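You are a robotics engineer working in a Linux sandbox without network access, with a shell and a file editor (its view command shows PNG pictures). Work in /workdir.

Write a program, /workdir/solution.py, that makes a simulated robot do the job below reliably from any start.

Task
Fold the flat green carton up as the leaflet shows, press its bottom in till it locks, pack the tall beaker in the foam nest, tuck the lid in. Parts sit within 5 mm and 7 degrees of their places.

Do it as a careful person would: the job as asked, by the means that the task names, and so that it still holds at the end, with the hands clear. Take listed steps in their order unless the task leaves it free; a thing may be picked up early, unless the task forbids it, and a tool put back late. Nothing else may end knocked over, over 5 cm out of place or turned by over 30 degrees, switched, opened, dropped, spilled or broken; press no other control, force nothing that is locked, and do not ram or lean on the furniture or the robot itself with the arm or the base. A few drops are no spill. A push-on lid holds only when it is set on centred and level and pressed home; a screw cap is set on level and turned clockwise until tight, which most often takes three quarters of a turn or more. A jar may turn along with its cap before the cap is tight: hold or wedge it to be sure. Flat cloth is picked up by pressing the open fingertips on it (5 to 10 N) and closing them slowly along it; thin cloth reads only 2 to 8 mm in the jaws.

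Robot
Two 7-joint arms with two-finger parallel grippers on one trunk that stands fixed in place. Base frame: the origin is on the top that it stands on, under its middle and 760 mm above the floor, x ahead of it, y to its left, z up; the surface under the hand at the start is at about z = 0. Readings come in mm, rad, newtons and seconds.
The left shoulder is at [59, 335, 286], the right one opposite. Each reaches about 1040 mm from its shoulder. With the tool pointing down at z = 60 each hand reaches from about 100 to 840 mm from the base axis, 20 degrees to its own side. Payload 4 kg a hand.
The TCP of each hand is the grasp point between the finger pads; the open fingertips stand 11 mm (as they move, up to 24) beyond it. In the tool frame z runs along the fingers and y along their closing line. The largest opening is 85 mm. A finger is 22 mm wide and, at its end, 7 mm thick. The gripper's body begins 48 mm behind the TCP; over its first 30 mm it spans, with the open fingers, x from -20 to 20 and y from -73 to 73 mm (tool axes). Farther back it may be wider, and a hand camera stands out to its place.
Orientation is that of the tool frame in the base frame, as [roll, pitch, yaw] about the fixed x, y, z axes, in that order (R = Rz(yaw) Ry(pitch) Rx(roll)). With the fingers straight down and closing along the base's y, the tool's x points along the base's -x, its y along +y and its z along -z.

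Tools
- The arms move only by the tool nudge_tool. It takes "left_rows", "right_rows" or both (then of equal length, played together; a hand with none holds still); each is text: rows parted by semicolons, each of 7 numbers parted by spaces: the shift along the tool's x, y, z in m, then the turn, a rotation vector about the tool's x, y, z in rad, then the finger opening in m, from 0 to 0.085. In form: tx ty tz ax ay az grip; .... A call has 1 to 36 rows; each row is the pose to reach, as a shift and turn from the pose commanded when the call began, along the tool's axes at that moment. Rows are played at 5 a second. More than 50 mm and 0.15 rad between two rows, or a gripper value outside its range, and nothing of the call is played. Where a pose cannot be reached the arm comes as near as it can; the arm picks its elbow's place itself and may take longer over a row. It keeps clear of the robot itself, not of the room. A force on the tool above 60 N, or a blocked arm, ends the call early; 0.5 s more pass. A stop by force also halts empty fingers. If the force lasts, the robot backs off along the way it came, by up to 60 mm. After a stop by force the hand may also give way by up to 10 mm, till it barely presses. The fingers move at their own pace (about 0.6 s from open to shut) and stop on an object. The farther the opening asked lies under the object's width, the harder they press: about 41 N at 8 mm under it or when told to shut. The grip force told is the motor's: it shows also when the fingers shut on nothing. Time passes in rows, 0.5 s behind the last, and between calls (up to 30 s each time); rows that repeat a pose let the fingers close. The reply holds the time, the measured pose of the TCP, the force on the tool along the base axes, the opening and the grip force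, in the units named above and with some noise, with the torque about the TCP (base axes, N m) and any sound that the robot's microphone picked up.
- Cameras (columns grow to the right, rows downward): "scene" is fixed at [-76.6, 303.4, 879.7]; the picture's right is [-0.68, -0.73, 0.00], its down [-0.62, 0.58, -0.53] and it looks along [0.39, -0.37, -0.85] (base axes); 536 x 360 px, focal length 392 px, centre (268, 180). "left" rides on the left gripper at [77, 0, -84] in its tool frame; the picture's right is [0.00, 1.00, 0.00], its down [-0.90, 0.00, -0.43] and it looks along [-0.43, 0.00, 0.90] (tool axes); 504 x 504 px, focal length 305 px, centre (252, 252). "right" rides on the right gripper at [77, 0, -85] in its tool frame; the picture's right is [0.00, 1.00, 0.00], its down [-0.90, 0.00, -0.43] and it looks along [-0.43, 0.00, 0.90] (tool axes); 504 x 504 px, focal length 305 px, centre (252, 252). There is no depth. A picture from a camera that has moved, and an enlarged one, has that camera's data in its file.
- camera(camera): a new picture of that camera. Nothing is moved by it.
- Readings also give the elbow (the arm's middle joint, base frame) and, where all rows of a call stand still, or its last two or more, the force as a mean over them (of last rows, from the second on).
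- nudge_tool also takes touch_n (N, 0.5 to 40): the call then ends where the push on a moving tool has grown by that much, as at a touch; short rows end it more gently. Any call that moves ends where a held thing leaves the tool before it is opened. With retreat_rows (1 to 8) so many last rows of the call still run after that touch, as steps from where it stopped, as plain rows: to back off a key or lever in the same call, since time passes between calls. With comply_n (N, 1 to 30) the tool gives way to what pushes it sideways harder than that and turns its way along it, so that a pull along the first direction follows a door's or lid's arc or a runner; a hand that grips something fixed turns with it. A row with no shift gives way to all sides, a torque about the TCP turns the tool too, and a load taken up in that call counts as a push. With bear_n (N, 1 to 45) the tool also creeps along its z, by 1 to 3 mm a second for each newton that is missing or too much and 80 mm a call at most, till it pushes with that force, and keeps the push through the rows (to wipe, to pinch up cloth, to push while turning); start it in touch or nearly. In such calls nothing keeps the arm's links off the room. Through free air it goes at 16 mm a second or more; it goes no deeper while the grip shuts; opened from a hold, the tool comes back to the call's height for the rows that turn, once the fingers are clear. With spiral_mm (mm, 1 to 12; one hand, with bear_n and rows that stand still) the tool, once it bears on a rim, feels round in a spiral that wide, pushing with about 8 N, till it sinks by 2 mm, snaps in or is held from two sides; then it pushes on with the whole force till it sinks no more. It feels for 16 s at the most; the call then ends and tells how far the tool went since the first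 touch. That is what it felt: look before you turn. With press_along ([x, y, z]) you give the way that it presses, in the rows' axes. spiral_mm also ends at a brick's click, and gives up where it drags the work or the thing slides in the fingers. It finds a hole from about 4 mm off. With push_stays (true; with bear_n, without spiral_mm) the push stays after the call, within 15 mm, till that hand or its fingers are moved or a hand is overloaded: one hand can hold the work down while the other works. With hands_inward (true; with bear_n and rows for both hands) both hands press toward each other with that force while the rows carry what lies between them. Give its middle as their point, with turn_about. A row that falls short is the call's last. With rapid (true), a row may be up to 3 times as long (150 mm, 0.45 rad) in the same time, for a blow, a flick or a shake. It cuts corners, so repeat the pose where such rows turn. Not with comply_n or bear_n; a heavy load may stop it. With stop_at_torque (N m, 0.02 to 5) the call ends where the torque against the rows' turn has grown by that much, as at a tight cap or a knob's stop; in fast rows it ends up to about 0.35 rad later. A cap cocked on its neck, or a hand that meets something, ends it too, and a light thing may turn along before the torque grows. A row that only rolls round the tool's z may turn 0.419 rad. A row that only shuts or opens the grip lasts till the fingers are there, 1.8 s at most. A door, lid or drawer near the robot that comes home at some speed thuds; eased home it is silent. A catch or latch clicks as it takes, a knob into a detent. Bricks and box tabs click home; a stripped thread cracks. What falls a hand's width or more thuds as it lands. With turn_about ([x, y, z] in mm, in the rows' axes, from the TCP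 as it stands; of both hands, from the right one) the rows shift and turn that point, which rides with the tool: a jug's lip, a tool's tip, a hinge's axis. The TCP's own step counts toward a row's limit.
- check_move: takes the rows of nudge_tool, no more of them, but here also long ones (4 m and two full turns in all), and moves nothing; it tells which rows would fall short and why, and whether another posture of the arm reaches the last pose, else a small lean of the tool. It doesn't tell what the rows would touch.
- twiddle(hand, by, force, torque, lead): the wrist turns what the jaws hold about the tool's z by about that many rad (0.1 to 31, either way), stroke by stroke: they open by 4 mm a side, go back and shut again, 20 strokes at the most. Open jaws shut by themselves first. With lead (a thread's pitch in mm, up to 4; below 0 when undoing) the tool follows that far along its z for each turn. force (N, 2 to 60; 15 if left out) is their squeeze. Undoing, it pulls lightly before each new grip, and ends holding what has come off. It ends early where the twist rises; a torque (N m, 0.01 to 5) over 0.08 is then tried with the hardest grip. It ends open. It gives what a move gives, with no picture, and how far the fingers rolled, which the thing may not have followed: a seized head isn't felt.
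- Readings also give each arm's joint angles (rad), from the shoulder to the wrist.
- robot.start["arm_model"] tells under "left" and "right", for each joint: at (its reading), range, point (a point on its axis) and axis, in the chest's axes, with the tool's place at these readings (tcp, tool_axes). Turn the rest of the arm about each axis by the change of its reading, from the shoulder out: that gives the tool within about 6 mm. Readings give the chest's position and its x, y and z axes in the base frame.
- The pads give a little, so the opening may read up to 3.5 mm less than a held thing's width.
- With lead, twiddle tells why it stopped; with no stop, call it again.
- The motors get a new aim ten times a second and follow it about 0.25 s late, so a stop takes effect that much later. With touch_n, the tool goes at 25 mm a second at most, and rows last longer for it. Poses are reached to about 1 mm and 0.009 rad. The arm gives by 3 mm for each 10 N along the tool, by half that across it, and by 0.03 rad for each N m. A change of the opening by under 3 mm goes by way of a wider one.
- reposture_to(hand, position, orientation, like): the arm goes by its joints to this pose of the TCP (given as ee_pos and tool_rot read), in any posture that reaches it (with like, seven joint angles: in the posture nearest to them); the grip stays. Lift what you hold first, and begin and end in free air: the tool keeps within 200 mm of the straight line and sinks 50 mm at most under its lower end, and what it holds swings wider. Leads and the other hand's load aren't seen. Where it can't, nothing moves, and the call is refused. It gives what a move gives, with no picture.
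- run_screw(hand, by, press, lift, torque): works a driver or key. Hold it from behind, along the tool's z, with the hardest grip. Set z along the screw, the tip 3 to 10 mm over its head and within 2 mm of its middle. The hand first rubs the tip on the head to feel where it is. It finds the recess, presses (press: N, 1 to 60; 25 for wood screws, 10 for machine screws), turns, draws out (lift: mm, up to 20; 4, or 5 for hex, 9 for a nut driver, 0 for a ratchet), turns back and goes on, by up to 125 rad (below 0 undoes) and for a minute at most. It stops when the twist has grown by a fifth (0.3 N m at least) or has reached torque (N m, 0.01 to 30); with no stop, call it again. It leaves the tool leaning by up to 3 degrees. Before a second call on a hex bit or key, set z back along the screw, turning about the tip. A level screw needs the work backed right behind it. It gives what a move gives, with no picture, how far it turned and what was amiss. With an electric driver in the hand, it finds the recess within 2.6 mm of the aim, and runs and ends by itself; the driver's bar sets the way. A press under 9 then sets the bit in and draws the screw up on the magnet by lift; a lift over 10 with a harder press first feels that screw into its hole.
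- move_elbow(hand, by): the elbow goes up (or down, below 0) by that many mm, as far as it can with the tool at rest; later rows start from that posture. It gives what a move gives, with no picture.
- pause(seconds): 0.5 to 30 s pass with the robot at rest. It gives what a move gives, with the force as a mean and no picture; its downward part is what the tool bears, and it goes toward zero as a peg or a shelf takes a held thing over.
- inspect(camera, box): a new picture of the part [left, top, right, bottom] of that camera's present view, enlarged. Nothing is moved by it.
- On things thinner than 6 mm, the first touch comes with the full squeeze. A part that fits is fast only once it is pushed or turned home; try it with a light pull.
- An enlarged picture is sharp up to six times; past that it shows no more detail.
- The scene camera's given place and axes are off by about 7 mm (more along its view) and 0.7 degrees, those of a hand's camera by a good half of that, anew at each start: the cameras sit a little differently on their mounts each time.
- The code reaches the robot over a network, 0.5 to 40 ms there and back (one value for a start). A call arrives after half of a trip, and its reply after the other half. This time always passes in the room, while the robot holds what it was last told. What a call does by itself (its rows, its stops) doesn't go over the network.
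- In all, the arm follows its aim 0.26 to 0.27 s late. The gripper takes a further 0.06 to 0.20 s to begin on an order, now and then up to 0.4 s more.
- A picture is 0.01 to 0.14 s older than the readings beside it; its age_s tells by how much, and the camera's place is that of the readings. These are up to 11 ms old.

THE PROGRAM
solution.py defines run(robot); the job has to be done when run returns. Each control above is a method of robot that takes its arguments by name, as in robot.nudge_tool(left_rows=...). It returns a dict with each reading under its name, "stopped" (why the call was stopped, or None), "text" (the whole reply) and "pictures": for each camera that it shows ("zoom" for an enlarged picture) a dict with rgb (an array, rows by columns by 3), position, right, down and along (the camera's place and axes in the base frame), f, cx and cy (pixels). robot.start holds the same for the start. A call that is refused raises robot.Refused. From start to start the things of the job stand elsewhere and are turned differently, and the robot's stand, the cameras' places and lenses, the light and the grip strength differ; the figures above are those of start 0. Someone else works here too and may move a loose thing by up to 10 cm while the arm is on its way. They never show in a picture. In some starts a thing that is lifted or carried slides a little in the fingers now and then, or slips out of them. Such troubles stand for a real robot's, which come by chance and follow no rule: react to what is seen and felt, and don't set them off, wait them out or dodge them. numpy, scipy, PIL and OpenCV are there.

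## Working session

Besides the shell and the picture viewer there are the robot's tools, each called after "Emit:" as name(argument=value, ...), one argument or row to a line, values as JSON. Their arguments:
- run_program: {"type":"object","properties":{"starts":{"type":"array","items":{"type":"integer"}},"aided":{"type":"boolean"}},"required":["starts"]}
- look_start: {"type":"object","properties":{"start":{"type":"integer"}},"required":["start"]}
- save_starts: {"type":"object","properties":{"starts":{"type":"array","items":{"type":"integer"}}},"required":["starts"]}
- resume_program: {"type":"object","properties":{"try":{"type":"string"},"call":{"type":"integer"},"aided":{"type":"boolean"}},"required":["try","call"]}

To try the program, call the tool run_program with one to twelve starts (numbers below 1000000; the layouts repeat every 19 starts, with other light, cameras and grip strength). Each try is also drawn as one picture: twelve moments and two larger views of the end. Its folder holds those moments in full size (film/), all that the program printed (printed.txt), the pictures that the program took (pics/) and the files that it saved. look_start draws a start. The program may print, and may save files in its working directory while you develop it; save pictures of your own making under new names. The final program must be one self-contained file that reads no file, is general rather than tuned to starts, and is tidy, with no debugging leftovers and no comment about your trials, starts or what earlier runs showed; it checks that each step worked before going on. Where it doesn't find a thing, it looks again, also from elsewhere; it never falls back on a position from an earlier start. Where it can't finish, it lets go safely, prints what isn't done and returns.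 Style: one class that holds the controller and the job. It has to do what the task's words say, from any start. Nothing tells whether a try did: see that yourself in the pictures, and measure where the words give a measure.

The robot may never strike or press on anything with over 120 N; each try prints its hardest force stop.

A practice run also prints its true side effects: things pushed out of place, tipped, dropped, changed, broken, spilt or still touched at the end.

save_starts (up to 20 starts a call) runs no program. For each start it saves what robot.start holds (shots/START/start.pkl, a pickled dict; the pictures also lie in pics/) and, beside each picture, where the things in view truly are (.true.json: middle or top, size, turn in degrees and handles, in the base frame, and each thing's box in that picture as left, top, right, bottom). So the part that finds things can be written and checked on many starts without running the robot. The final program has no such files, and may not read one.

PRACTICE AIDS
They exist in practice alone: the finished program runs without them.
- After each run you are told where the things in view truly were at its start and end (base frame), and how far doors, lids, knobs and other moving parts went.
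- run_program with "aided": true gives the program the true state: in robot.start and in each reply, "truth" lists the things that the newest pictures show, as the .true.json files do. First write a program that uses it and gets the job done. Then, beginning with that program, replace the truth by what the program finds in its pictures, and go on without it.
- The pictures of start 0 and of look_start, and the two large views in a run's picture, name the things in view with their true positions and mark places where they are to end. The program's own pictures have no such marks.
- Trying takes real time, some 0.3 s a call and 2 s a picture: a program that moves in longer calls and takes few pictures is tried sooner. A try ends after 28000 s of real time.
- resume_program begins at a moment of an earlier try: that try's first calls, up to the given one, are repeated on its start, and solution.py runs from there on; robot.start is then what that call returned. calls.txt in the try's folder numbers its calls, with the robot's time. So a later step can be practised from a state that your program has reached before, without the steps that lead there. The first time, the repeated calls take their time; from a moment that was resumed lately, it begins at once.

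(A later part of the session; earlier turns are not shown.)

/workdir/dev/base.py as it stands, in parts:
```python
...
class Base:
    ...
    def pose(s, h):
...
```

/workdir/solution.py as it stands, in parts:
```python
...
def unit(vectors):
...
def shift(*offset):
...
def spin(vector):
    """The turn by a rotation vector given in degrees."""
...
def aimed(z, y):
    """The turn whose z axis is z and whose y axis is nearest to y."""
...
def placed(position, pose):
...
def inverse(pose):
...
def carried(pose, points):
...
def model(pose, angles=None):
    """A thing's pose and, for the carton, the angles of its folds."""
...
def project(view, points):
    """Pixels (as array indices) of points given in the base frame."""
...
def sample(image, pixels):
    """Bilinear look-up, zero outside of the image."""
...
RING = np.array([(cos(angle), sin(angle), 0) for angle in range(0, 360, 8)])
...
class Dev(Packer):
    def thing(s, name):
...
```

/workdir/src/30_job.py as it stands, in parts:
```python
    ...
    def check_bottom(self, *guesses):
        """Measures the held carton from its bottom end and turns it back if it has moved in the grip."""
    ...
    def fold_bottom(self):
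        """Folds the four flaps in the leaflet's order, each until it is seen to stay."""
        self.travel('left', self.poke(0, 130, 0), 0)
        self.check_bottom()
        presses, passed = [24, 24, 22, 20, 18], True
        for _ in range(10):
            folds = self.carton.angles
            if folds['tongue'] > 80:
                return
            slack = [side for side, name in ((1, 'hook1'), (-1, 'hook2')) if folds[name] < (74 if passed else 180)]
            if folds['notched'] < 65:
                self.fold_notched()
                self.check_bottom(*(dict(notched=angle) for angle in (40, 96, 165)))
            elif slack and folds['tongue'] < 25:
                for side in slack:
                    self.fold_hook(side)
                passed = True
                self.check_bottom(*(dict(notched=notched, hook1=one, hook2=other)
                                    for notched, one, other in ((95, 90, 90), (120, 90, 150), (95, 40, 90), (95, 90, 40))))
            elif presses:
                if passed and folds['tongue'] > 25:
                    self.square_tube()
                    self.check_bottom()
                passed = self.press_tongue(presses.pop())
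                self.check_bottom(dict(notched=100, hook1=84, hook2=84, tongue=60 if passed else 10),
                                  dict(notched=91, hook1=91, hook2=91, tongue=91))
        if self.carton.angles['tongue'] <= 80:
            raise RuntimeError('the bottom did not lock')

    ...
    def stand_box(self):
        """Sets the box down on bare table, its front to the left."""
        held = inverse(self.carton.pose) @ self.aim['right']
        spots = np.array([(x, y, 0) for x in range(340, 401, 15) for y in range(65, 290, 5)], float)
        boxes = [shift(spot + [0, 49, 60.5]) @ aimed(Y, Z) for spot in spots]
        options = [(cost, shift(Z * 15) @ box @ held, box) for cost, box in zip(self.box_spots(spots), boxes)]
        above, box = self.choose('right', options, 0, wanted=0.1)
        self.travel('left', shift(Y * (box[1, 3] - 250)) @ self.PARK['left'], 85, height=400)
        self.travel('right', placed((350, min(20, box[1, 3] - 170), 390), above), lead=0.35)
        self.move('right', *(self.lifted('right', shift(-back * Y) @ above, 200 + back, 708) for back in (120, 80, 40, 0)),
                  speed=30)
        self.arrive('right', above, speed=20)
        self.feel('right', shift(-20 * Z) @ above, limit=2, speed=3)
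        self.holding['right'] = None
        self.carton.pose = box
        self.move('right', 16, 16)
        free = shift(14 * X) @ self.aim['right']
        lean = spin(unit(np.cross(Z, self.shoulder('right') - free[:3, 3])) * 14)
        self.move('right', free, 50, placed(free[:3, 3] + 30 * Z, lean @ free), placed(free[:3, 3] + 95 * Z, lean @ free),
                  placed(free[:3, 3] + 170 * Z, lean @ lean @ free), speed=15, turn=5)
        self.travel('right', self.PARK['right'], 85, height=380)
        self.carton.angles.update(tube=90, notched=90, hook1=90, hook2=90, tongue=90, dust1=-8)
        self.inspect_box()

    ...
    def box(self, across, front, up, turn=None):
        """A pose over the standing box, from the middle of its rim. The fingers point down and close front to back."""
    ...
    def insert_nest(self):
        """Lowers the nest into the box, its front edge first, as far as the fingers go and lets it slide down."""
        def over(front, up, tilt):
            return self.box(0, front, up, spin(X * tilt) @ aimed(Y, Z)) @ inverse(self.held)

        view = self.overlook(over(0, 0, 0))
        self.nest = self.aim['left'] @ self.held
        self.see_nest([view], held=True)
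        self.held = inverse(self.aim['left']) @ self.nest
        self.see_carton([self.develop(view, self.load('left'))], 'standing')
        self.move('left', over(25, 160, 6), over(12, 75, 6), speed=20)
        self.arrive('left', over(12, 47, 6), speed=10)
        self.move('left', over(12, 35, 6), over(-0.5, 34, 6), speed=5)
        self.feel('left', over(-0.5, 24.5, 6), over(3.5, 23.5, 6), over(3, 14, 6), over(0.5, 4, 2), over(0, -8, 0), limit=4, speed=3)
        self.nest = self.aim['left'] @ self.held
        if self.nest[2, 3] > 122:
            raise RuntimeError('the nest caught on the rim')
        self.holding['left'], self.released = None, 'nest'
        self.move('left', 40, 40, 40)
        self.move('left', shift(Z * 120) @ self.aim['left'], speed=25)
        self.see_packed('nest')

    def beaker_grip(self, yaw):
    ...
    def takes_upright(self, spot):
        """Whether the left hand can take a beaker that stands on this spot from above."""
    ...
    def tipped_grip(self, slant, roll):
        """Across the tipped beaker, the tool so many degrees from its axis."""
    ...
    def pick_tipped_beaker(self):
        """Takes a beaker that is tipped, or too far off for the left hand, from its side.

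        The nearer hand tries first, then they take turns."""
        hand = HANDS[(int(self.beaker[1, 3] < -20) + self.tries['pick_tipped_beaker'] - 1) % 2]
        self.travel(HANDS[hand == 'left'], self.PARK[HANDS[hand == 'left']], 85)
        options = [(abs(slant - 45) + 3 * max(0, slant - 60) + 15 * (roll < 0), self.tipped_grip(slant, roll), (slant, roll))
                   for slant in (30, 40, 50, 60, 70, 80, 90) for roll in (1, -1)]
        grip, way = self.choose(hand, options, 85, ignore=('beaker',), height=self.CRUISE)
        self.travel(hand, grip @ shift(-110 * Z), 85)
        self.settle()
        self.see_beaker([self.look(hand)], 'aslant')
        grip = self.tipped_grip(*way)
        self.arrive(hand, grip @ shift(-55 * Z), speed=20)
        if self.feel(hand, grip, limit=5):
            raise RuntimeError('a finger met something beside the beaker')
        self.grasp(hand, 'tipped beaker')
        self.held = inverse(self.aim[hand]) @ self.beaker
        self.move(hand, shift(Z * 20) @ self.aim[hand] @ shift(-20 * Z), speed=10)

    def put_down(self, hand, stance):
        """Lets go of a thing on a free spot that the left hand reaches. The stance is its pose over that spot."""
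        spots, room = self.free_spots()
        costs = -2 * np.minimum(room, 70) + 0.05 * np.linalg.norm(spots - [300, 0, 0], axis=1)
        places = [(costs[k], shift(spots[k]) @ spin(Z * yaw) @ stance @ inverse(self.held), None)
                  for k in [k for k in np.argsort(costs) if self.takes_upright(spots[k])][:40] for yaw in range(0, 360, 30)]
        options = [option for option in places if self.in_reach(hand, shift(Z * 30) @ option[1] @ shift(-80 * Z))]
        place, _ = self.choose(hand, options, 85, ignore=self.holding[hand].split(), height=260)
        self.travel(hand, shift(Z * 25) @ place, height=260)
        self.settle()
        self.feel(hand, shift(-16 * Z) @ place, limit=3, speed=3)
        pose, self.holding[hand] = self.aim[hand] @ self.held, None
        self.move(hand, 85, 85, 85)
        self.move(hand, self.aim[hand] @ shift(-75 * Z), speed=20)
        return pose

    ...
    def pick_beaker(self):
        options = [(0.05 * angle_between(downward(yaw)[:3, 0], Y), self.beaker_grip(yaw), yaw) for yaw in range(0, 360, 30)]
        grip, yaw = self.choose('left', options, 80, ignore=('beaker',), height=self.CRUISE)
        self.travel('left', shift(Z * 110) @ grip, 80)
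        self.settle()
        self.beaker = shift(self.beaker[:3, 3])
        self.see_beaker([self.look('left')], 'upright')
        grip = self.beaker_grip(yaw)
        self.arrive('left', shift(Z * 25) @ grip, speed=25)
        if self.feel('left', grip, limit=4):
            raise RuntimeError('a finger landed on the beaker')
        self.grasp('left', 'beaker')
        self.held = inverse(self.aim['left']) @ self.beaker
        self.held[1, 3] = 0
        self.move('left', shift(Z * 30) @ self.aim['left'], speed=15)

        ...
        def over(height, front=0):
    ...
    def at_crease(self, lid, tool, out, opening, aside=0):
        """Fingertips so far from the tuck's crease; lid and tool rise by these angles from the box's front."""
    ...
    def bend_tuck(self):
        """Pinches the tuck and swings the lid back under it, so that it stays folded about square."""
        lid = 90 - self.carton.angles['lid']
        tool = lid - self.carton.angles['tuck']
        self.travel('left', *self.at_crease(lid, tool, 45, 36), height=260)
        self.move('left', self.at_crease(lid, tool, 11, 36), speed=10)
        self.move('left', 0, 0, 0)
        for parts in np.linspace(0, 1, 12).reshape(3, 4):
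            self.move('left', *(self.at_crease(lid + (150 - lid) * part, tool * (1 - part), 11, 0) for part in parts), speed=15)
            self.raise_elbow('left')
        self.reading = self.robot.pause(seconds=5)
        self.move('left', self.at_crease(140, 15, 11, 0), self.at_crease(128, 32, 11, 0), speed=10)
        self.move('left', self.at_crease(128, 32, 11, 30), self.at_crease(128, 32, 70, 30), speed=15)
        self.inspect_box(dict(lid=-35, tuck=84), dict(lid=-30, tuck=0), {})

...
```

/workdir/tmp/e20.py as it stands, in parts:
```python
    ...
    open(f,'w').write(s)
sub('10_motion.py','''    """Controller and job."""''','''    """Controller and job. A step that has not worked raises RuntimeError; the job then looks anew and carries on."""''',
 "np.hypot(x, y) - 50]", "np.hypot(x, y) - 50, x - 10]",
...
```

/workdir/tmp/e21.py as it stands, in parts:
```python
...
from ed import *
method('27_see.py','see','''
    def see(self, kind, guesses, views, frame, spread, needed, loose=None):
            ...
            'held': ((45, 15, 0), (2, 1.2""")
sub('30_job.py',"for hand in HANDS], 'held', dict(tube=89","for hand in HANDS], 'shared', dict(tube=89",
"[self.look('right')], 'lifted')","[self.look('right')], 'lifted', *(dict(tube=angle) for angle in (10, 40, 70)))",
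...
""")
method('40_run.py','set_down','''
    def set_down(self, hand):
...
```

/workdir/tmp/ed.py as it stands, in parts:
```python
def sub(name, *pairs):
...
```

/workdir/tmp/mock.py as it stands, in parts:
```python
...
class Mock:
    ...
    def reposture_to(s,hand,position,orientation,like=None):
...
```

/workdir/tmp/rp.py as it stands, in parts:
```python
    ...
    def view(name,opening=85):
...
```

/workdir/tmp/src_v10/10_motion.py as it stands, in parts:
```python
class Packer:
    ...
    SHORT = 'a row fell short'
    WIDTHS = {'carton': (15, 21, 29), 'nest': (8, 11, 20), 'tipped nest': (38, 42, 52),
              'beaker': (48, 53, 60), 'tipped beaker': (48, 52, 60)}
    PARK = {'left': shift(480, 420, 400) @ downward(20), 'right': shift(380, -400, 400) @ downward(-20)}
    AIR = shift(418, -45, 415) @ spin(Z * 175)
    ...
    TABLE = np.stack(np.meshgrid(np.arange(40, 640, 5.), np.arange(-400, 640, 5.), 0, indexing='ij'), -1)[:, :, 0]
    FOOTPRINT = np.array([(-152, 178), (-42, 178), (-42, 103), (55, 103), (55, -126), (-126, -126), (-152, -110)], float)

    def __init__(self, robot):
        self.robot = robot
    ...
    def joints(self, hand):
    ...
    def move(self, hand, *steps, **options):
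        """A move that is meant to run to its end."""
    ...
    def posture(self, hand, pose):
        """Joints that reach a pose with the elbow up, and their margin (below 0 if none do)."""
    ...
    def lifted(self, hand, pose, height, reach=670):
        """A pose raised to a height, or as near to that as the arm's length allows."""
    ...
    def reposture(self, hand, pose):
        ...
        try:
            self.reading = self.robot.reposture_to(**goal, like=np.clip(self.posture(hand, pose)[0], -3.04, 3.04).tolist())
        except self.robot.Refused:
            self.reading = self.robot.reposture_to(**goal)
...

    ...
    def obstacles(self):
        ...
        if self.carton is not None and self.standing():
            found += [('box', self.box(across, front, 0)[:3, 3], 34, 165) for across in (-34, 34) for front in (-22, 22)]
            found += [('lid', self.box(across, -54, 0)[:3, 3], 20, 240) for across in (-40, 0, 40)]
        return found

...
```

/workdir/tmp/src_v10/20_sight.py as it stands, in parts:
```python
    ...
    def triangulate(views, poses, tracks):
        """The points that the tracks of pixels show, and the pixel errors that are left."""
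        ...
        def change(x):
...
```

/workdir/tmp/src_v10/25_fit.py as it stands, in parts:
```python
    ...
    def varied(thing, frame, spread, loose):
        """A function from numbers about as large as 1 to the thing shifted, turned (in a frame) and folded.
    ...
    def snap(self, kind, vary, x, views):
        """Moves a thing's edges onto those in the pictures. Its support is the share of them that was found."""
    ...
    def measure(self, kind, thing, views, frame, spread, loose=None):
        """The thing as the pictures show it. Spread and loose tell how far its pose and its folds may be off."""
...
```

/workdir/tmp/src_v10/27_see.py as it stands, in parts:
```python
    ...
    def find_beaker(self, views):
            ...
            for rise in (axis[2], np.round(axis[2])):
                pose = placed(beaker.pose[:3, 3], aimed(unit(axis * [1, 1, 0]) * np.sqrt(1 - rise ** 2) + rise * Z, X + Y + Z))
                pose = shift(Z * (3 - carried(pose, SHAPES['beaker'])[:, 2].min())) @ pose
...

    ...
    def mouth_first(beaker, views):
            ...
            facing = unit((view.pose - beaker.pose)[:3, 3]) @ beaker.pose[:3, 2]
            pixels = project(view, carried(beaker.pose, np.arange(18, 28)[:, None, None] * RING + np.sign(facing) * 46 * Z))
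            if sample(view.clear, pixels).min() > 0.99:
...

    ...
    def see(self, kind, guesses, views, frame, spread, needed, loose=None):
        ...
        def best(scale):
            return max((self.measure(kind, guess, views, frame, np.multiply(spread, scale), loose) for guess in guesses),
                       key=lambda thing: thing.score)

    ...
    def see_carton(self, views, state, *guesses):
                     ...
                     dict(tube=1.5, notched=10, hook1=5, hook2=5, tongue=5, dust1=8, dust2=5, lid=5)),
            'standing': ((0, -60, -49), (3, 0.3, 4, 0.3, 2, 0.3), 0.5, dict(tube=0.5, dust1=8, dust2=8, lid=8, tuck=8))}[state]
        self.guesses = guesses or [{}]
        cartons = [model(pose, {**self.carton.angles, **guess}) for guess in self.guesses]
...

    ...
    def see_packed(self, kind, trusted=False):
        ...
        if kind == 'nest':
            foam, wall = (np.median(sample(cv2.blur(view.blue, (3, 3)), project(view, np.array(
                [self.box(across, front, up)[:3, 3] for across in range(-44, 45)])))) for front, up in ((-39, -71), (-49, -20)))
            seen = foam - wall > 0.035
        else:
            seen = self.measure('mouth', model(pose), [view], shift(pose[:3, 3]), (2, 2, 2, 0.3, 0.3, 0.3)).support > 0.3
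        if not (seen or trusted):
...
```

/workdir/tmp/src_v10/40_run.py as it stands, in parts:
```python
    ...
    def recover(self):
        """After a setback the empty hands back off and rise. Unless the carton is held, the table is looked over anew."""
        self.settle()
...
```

```bash
cd /workdir; cat src/20_sight.py src/99_run.py
```

```text
    # ------------------------------------------------------------------ pictures

    def look(self, hand):
        """A new picture of a hand's camera."""
        picture = self.robot.camera(camera=hand)['pictures'][hand]
        given = shift(picture['position']) @ aimed(picture['along'], np.array(picture['down'], float))
        view = SimpleNamespace(hand=hand, rgb=np.asarray(picture['rgb']), given=given, focal=picture['f'],
                               centre=np.array([picture['cx'], picture['cy']]) - 0.5, opening=self.opening(hand))
        return self.develop(view) if hand in self.table_colour else view

    def load(self, hand):
        """Points round the nest or the beaker that a hand holds, or None."""
        if not self.holding[hand]:
            return None
        nest = np.vstack([SHAPES['nest'] + Z * height for height in (-23, 23)])
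        return carried(self.aim[hand] @ self.held, 1.04 * (nest if 'nest' in self.holding[hand] else SHAPES['beaker']))

    def develop(self, view, hidden=None):
        """Adds the corrected pose, the colour channels and the part that the fingers and a hidden body leave free."""
        view.pose = view.given @ self.correction[view.hand]
        logs = np.log(np.float32(view.rgb) / np.float32(self.table_colour[view.hand]) + 0.08)
        view.green = logs @ np.float32([-0.75, 1, -0.25])
        view.blue = logs @ np.float32([-0.5, -0.5, 1])
        view.light = logs.mean(2)
        colours = np.exp(logs)
        greenness = colours @ np.float32([-0.75, 1, -0.25])
        view.contrast = {'carton': greenness / 0.09, 'nest': np.sqrt(colours) @ np.float32([-0.5, 0, 1.5]) / 0.15,
                         'beaker': np.minimum(greenness, 0.35) / 0.1, 'mouth': -view.light / 0.35}
        own = SimpleNamespace(pose=self.MOUNT @ self.correction[view.hand], focal=view.focal, centre=view.centre)
        view.clear = np.ones(view.light.shape, np.float32)
        half, tip = view.opening / 2, tip_reach(view.opening)
        for side in (-1, 1):
            for part in (((12, half - 1, half + 9, tip + 1), (12, half - 1, half + 15, tip - 32)),
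                         ((20, half - 2, half + 24, tip - 36), (20, 0, half / 2 + 60, -58))):
                corners = [(x, side * y, z) for width, inner, outer, z in part
                           for x in (-width, width) for y in (inner, outer)]
                cv2.fillConvexPoly(view.clear, cv2.convexHull(np.int32(project(own, np.array(corners)))), 0)
        if hidden is not None:
            cv2.fillConvexPoly(view.clear, cv2.convexHull(np.int32(project(view, hidden))), 0)
        green, blue = (cv2.blur(image, (3, 3)) for image in (view.green, view.blue))
        evidence = {'carton': (view.green - 0.4) / 0.1,
                    'nest': np.minimum.reduce([(blue - 0.1) / 0.04, (view.light - 0.3) / 0.2, (0.15 - green) / 0.05]),
                    'beaker': np.minimum((green - 0.115) / 0.05, (0.6 - green) / 0.1),
                    'mouth': np.minimum((green - 0.19) / 0.04, (0.65 - green) / 0.1)}
        view.evidence = {kind: cv2.resize(np.clip(image, -1, 1) * view.clear, None, fx=1 / 3, fy=1 / 3,
                                          interpolation=cv2.INTER_AREA) for kind, image in evidence.items()}
        return view

    @staticmethod
    def triangulate(views, poses, tracks):
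        """The points that the tracks of pixels show, and the pixel errors that are left."""
        cameras = [SimpleNamespace(pose=pose, focal=view.focal, centre=view.centre) for view, pose in zip(views, poses)]
        ways = np.stack([unit(rays(camera, np.nan_to_num(tracks[:, k]))) for k, camera in enumerate(cameras)], 1)
        across = (np.eye(3) - ways[..., None] * ways[..., None, :]) * ~np.isnan(tracks[..., :1, None])
        sums = np.einsum('nvij,vj->ni', across, [pose[:3, 3] for pose in poses])
        points = np.linalg.solve(across.sum(1) + 1e-9 * np.eye(3), sums[..., None])[..., 0]
        return points, np.nan_to_num(np.stack([project(camera, points) for camera in cameras], 1) - tracks)

    def match(self, views):
        """Pixels of the same features in several views, NaN where a view lacks one."""
        finder, features, groups = cv2.SIFT_create(1500, contrastThreshold=0.015), [], []
        for view in views:
            keys, marks = finder.detectAndCompute(cv2.cvtColor(view.rgb, cv2.COLOR_RGB2GRAY), np.uint8(view.clear))
            features.append((np.array([key.pt for key in keys]) - 0.25, np.sqrt(marks / marks.sum(1, keepdims=True))))
        for i, j in itertools.combinations(range(len(views)), 2):
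            likeness = features[i][1] @ features[j][1].T
            partner, gap = likeness.argmax(1), 1 - np.sort(likeness, 1)[:, -2:]
            kept = np.flatnonzero((likeness.argmax(0)[partner] == np.arange(len(partner)))
                                  & (gap[:, 1] < 0.72 * gap[:, 0]))
            pairs = np.stack([features[i][0][kept], features[j][0][partner[kept]]], 1)
            points, errors = self.triangulate((views[i], views[j]), (views[i].given, views[j].given), pairs)
            for k in kept[(abs(errors).max((1, 2), initial=0) < 8) & (abs(points[:, 2] - 90) < 170)]:
                new = {(i, k), (j, partner[k])}
                groups = [group for group in groups if not group & new] + [
                    new.union(*(group for group in groups if group & new))]
        tracks = np.full((len(groups), len(views), 2), np.nan)
        for track, group in zip(tracks, groups):
            for i, k in group:
                track[i] = features[i][0][k]
        return tracks

    def calibrate(self, views):
        """Finds how a camera sits on its mount: features must meet in space, the open pads lie on their edges."""
        tracks = self.match(views)
        seen = ~np.isnan(tracks[..., 0])

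        def change(x):
            return shift(x[:3]) @ spin(x[3:6] / 5)

        def feature_errors(x):
            poses = [view.given @ change(x) @ change(own) for view, own in zip(views, x[6:].reshape(-1, 6))]
            return np.r_[self.triangulate(views, poses, tracks)[1][seen].ravel(), 0.05 * x[:3], 0.15 * x[3:6], 2 * x[6:]]

        def pad_pixels(x, points):
            own = SimpleNamespace(pose=self.MOUNT @ change(x), focal=views[0].focal, centre=views[0].centre)
            return project(own, points)

        edges = [((-11, side * 42.65, z), Z, (-1, -side, 0)) for side in (-1, 1) for z in np.linspace(-18, 3, 10)]
        edges += [((x, side * 42.65, 11), X, (0, -side, 1)) for side in (-1, 1) for x in np.linspace(-7, 7, 10)]
        points, along, outward = (np.array(part, float) for part in zip(*edges))
        darkness = -np.mean([view.light for view in views], 0)
        x = np.zeros(6 + 6 * len(views))
        for scale in (1, 0.3):
            x = least_squares(feature_errors, x, loss='cauchy', f_scale=scale, max_nfev=20).x
        for reach in (9, 5, 3, 2):
            pixels = pad_pixels(x, points)
            normals = edge_normals(pixels, pad_pixels(x, points + along), pad_pixels(x, points + outward))
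            offset, drop = find_edges(darkness, pixels, normals, reach)
            x = least_squares(lambda x: np.r_[feature_errors(x), (drop > 0.1) * (
                ((pad_pixels(x, points) - pixels) * normals).sum(1) - offset)],
                x, loss='cauchy', f_scale=reach / 6, max_nfev=15).x
        misfit = np.median(abs(feature_errors(x)))
        if misfit < self.misfit[views[0].hand]:
            self.correction[views[0].hand], self.misfit[views[0].hand] = change(x), misfit

    def balance(self, views):
        """Takes the commonest colour in front of the robot, the table's, as this camera's grey."""
        colours = []
        for view in views:
            pixels = project(SimpleNamespace(pose=view.given, focal=view.focal, centre=view.centre), self.TABLE)
            shown = (pixels > 1).all(-1) & (pixels < [502, 290]).all(-1)
            colours.append(sample(np.float32(view.rgb), pixels)[shown])
        logs = np.log(np.vstack(colours) + 2)
        mode = np.median(logs, 0)
        for width in (0.15, 0.08, 0.05, 0.03):
            apart = logs - mode
            level = apart.mean(1, keepdims=True)
            weight = np.exp(-((apart - level) ** 2).sum(1) / width ** 2 - (level[:, 0] / 0.3) ** 2)
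            mode = weight @ logs / weight.sum()
        self.table_colour[views[0].hand] = np.exp(mode) - 2

    def free_table(self, views, glare=0.42):
        """For each cell of TABLE how far it is from the nearest one that is not bare table or under the flat carton."""
        votes, shown = 0, 0
        for view in views:
            pixels = project(view, self.TABLE)
            green, blue, light = (sample(cv2.blur(own, (5, 5)), pixels) for own in (view.green, view.blue, view.light))
            clear = sample(view.clear, pixels) > 0.99
            votes += clear & (np.hypot(green, blue) < 0.075) & (light > -0.9) & (light < glare)
            shown += clear
        bare = (votes > 0.34 * shown) & (votes >= np.minimum(shown, 2))
        if self.carton.pose[2, 3] < 20:
            bare |= inside(self.FOOTPRINT * 1.04, carried(inverse(self.carton.pose), self.TABLE)[..., :2])
        return 5 * cv2.distanceTransform(cv2.morphologyEx(np.uint8(bare), cv2.MORPH_CLOSE, np.ones((3, 3))), cv2.DIST_L2, 5)

    def free_spots(self):
        """Spots on the table and how much room there is round each, the standing box counted in."""
        spots = self.TABLE[30:76:3, 30:170:3].reshape(-1, 3)
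        room = self.room(self.free, spots)
        if self.standing():
            room = np.minimum(room, np.linalg.norm((spots - self.box(0, 0, 0)[:3, 3])[:, :2], axis=1) - 130)
        return spots, room

    def room(self, free, points):
        """How much bare table there is round these points."""
        return sample(free, (points[..., 1::-1] - self.TABLE[0, 0, 1::-1]) / 5)


def run(robot):
    Packer(robot).work()
```

```bash
cd /workdir; sed -n '1,12p;20,36p;50,53p;93,98p;144,157p' src/25_fit.py
```

```text
    # ------------------------------------------------------------------ models and their fit to pictures

    def carton_faces(self, pose, angles):
        """Each face is a pose, an outline and how green its outside and its inside are."""
        walls = [pose]
        for before, turn, after in ((54, 180 - angles['tube'], 49), (49, angles['tube'], 54), (54, 180 - angles['tube'], 49)):
            walls.append(walls[-1] @ shift(before * X) @ spin(Y * turn) @ shift(after * X))
        faces = [(wall, SHAPES['side' if k % 2 else 'front'], (1 if k else 0.5, 0)) for k, wall in enumerate(walls)]
        faces += [(wall @ shift(-hinge * Y) @ spin(X * angles[name]), SHAPES[name], (1, 0))
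                  for wall, name, hinge in zip(walls, ('notched', 'hook1', 'tongue', 'hook2'), (58.4, 58.8, 59.3, 58.8))]
        faces += [(wall @ shift(60 * Y) @ spin(-X * angles[name]), SHAPES[name], (1, 1))
        camera, centre = inverse(view.pose), (view.centre + 0.5) / step - 0.5
        across, down = np.float32((np.arange(size) - centre[:, None]) * step / view.focal)
        nearest, shade, label = np.zeros((size, size), np.float32), np.zeros((size, size), np.float32), np.full((size, size), -1)
        for k, (pose, outline, colours) in enumerate(faces):
            local = camera @ pose
            corners = carried(local, outline)
            corners = corners[corners[:, 2] > 20]
            if len(corners) < 3:
                continue
            pixels = corners[:, :2] / corners[:, 2:] * view.focal / step + centre
            (left, top), (right, bottom) = np.clip(np.int32([pixels.min(0), pixels.max(0) + 2]), 0, size)
            if left == right or top == bottom:
                continue
            part = np.s_[top:bottom, left:right]
            mask = cv2.fillPoly(np.zeros(label[part].shape, np.uint8), [np.int32((pixels - [left, top]) * 16)], 1, shift=4)
            plane = local[:3, 2] / (local[:3, 2] @ local[:3, 3] + 1e-6)
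            nearness = mask * (plane[0] * across[left:right] + plane[1] * down[top:bottom, None] + plane[2])
                top = placed(thing.pose[:3, 3] + normal * NEST[up], aimed(normal, thing.pose[:3, 2]))
                return [(top, mirrored((length, -NEST[2]), (length, NEST[2])), (1, 0))]
            return [(thing.pose @ shift(22.8 * Z), SHAPES['nest'], (1, 0)), (thing.pose @ shift(23 * Z), SHAPES['hole'], (0, 0))]
        if kind == 'mouth':
        def vary(x):
            change = np.multiply(spread, x[:6])
            folds = {name: thing.angles[name] + amount * loose[name] * (1 if abs(thing.angles[name]) > 5 else 0.25)
                     for name, amount in zip(loose, x[6:])}
            return model(frame @ shift(change[:3]) @ spin(change[3:]) @ inverse(frame) @ thing.pose, {**thing.angles, **folds})
        return vary
        votes, found = cv2.blur(votes / (shown + 0.5), (width // 5, width // 5)), []
        while len(found) < 4 and (not found or votes.max() > 0.12):
            spot = self.TABLE.reshape(-1, 3)[votes.argmax()]
            votes[np.linalg.norm(self.TABLE - spot, axis=2) < width] = 0
            near = sorted(views, key=lambda view: -view.focal / np.linalg.norm(view.pose[:3, 3] - spot) * sample(
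                cv2.blur(view.clear, (91, 91), borderType=cv2.BORDER_CONSTANT), project(view, spot + height * Z))[0])[:4]
            things = [model(shift(spot) @ stance.pose, stance.angles) for stance in stances]
            tries = []
            for thing in sorted(things, key=lambda thing: -self.agreement(kind, thing, near))[:3]:
                vary = self.varied(thing, shift(spot + height * Z), np.multiply(spread, 4), {})
                thing = vary(self.climb(kind, vary, 6, near))
                tries.append(self.snap(kind, self.varied(thing, shift(thing.pose[:3, 3]), spread, {}), np.zeros(6), near))
            found.append(max(tries, key=lambda thing: thing.support))
        return max(found, key=lambda thing: thing.support)
```

```bash
cd /workdir; python3 - <<'EOF'
import sys; sys.path.insert(0,'tmp')
from ed import *
sub('10_motion.py',
"(55, -126), (-126, -126), (-152, -110)], float)","(55, -126), (-126, -126),\n                          (-152, -110)], float)",
"""        try:
            self.reading = self.robot.reposture_to(**goal, like=np.clip(self.posture(hand, pose)[0], -3.04, 3.04).tolist())""",
"""        joints = np.clip(self.posture(hand, pose)[0], -3.04, 3.04)
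        try:
            self.reading = self.robot.reposture_to(**goal, like=joints.tolist())""",
"[:3, 3], 34, 165) for across in (-34, 34)","[:3, 3], 34, 165)\n                      for across in (-34, 34)")
sub('20_sight.py',
"            return np.r_[self.triangulate(views, poses, tracks)[1][seen].ravel(), 0.05",
"            errors = self.triangulate(views, poses, tracks)[1]\n            return np.r_[errors[seen].ravel(), 0.05",
"        return 5 * cv2.distanceTransform(cv2.morphologyEx(np.uint8(bare), cv2.MORPH_CLOSE, np.ones((3, 3))), cv2.DIST_L2, 5)",
"        bare = cv2.morphologyEx(np.uint8(bare), cv2.MORPH_CLOSE, np.ones((3, 3)))\n        return 5 * cv2.distanceTransform(bare, cv2.DIST_L2, 5)")
sub('25_fit.py',
"        walls = [pose]\n        for before, turn, after in ((54, 180 - angles['tube'], 49), (49, angles['tube'], 54), (54, 180 - angles['tube'], 49)):",
"        walls, tube = [pose], angles['tube']\n        for before, turn, after in ((54, 180 - tube, 49), (49, tube, 54), (54, 180 - tube, 49)):",
"                  for wall, name, hinge in zip(walls, ('notched', 'hook1', 'tongue', 'hook2'), (58.4, 58.8, 59.3, 58.8))]",
"                  for wall, name, hinge in zip(walls, ('notched', 'hook1', 'tongue', 'hook2'),\n                                               (58.4, 58.8, 59.3, 58.8))]",
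"        nearest, shade, label = np.zeros((size, size), np.float32), np.zeros((size, size), np.float32), np.full((size, size), -1)",
"        nearest, shade = np.zeros((2, size, size), np.float32)\n        label = np.full((size, size), -1)",
"            mask = cv2.fillPoly(np.zeros(label[part].shape, np.uint8), [np.int32((pixels - [left, top]) * 16)], 1, shift=4)",
"            polygon = np.int32((pixels - [left, top]) * 16)\n            mask = cv2.fillPoly(np.zeros(label[part].shape, np.uint8), [polygon], 1, shift=4)",
"SHAPES['nest'], (1, 0)), (thing.pose","SHAPES['nest'], (1, 0)),\n                    (thing.pose",
"            return model(frame @ shift(change[:3]) @ spin(change[3:]) @ inverse(frame) @ thing.pose, {**thing.angles, **folds})",
"            pose = frame @ shift(change[:3]) @ spin(change[3:]) @ inverse(frame) @ thing.pose\n            return model(pose, {**thing.angles, **folds})",
"borderType=cv2.BORDER_CONSTANT), project(view, spot + height * Z))[0])[:4]","borderType=cv2.BORDER_CONSTANT),\n                project(view, spot + height * Z))[0])[:4]",
"                tries.append(self.snap(kind, self.varied(thing, shift(thing.pose[:3, 3]), spread, {}), np.zeros(6), near))",
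"                vary = self.varied(thing, shift(thing.pose[:3, 3]), spread, {})\n                tries.append(self.snap(kind, vary, np.zeros(6), near))")
sub('27_see.py',
"                pose = placed(beaker.pose[:3, 3], aimed(unit(axis * [1, 1, 0]) * np.sqrt(1 - rise ** 2) + rise * Z, X + Y + Z))",
"                along = unit(axis * [1, 1, 0]) * np.sqrt(1 - rise ** 2) + rise * Z\n                pose = placed(beaker.pose[:3, 3], aimed(along, X + Y + Z))",
"            pixels = project(view, carried(beaker.pose, np.arange(18, 28)[:, None, None] * RING + np.sign(facing) * 46 * Z))",
"            rings = np.arange(18, 28)[:, None, None] * RING + np.sign(facing) * 46 * Z\n            pixels = project(view, carried(beaker.pose, rings))",
"""            return max((self.measure(kind, guess, views, frame, np.multiply(spread, scale), loose) for guess in guesses),
                       key=lambda thing: thing.score)""",
"""            things = [self.measure(kind, guess, views, frame, np.multiply(spread, scale), loose) for guess in guesses]
            return max(things, key=lambda thing: thing.score)""",
"0.5, dict(tube=0.5, dust1=8","0.5,\n                         dict(tube=0.5, dust1=8",
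"""            foam, wall = (np.median(sample(cv2.blur(view.blue, (3, 3)), project(view, np.array(
                [self.box(across, front, up)[:3, 3] for across in range(-44, 45)])))) for front, up in ((-39, -71), (-49, -20)))
""","""            strips = [[self.box(across, front, up)[:3, 3] for across in range(-44, 45)]
                      for front, up in ((-39, -71), (-49, -20))]
            foam, wall = np.median(sample(cv2.blur(view.blue, (3, 3)), project(view, np.array(strips))), 1)
""",
"            seen = self.measure('mouth', model(pose), [view], shift(pose[:3, 3]), (2, 2, 2, 0.3, 0.3, 0.3)).support > 0.3",
"            mouth = self.measure('mouth', model(pose), [view], shift(pose[:3, 3]), (2, 2, 2, 0.3, 0.3, 0.3))\n            seen = mouth.support > 0.3")
sub('30_job.py',
"""                self.check_bottom(*(dict(notched=notched, hook1=one, hook2=other)
                                    for notched, one, other in ((95, 90, 90), (120, 90, 150), (95, 40, 90), (95, 90, 40))))""",
"""                self.check_bottom(*(dict(notched=notched, hook1=one, hook2=other) for notched, one, other
                                    in ((95, 90, 90), (120, 90, 150), (95, 40, 90), (95, 90, 40))))""",
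"""        self.move('right', *(self.lifted('right', shift(-back * Y) @ above, 200 + back, 708) for back in (120, 80, 40, 0)),
                  speed=30)""",
"""        self.move('right', *(self.lifted('right', shift(-back * Y) @ above, 200 + back, 708)
                             for back in (120, 80, 40, 0)), speed=30)""",
"""        self.move('right', free, 50, placed(free[:3, 3] + 30 * Z, lean @ free), placed(free[:3, 3] + 95 * Z, lean @ free),
                  placed(free[:3, 3] + 170 * Z, lean @ lean @ free), speed=15, turn=5)""",
"""        rise = [placed(free[:3, 3] + up * Z, turn @ free) for up, turn in ((30, lean), (95, lean), (170, lean @ lean))]
        self.move('right', free, 50, *rise, speed=15, turn=5)""",
"over(0.5, 4, 2), over(0, -8, 0), limit=4, speed=3)","over(0.5, 4, 2), over(0, -8, 0),\n                  limit=4, speed=3)",
"""        options = [(abs(slant - 45) + 3 * max(0, slant - 60) + 15 * (roll < 0), self.tipped_grip(slant, roll), (slant, roll))
                   for slant in""","""        options = [(abs(slant - 45) + 3 * max(0, slant - 60) + 15 * (roll < 0), self.tipped_grip(slant, roll),
                    (slant, roll)) for slant in""",
"""        places = [(costs[k], shift(spots[k]) @ spin(Z * yaw) @ stance @ inverse(self.held), None)
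                  for k in [k for k in np.argsort(costs) if self.takes_upright(spots[k])][:40] for yaw in range(0, 360, 30)]""",
"""        best = [k for k in np.argsort(costs) if self.takes_upright(spots[k])][:40]
        places = [(costs[k], shift(spots[k]) @ spin(Z * yaw) @ stance @ inverse(self.held), None)
                  for k in best for yaw in range(0, 360, 30)]""",
"self.beaker_grip(yaw), yaw) for yaw in range(0, 360, 30)]","self.beaker_grip(yaw), yaw)\n                   for yaw in range(0, 360, 30)]",
"""            self.move('left', *(self.at_crease(lid + (150 - lid) * part, tool * (1 - part), 11, 0) for part in parts), speed=15)""",
"""            swing = [self.at_crease(lid + (150 - lid) * part, tool * (1 - part), 11, 0) for part in parts]
            self.move('left', *swing, speed=15)""")
sub('40_run.py',"After a setback the empty hands back off and rise. Unless the carton is held, the table is looked over anew.","The empty hands back off and rise. Unless the carton is held, the table is looked over anew.")
EOF
./mk.sh final; awk 'length>120' solution.py | wc -l; python3 -m pyflakes solution.py 2>&1 | head; python3 -c "
import ast;ast.parse(open('/workdir/solution.py').read())"; grep -n "log(\|print(" solution.py; wc -l solution.py; cp -r src tmp/src_v11; python3 -c "print(7011%19)"
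```

```text
0
python3.13: No module named pyflakes
486:        logs = np.log(np.float32(view.rgb) / np.float32(self.table_colour[view.hand]) + 0.08)
589:        logs = np.log(np.vstack(colours) + 2)
1496:            print('close lid: the tuck did not go in')
1565:        print('Not done: %s.' % '; '.join(task for task in done if not done[task]))
1572:            print('%s: %s' % (step.__name__.replace('_', ' '), trouble))
1586 solution.py
0
```

```bash
cd /workdir; wc -l solution.py; cmp solution.py tmp/src_v11/solution.py 2>&1; ls tmp/src_v11; python -c "import ast;ast.parse(open('solution.py').read());print('ok')"; ls | head -50
```

```text
1586 solution.py
cmp: tmp/src_v11/solution.py: No such file or directory
00_head.py
10_motion.py
20_sight.py
25_fit.py
27_see.py
30_job.py
40_run.py
99_run.py
ok
dev
mk.sh
pics
runs
shots
solution.py
src
start0
tmp
```

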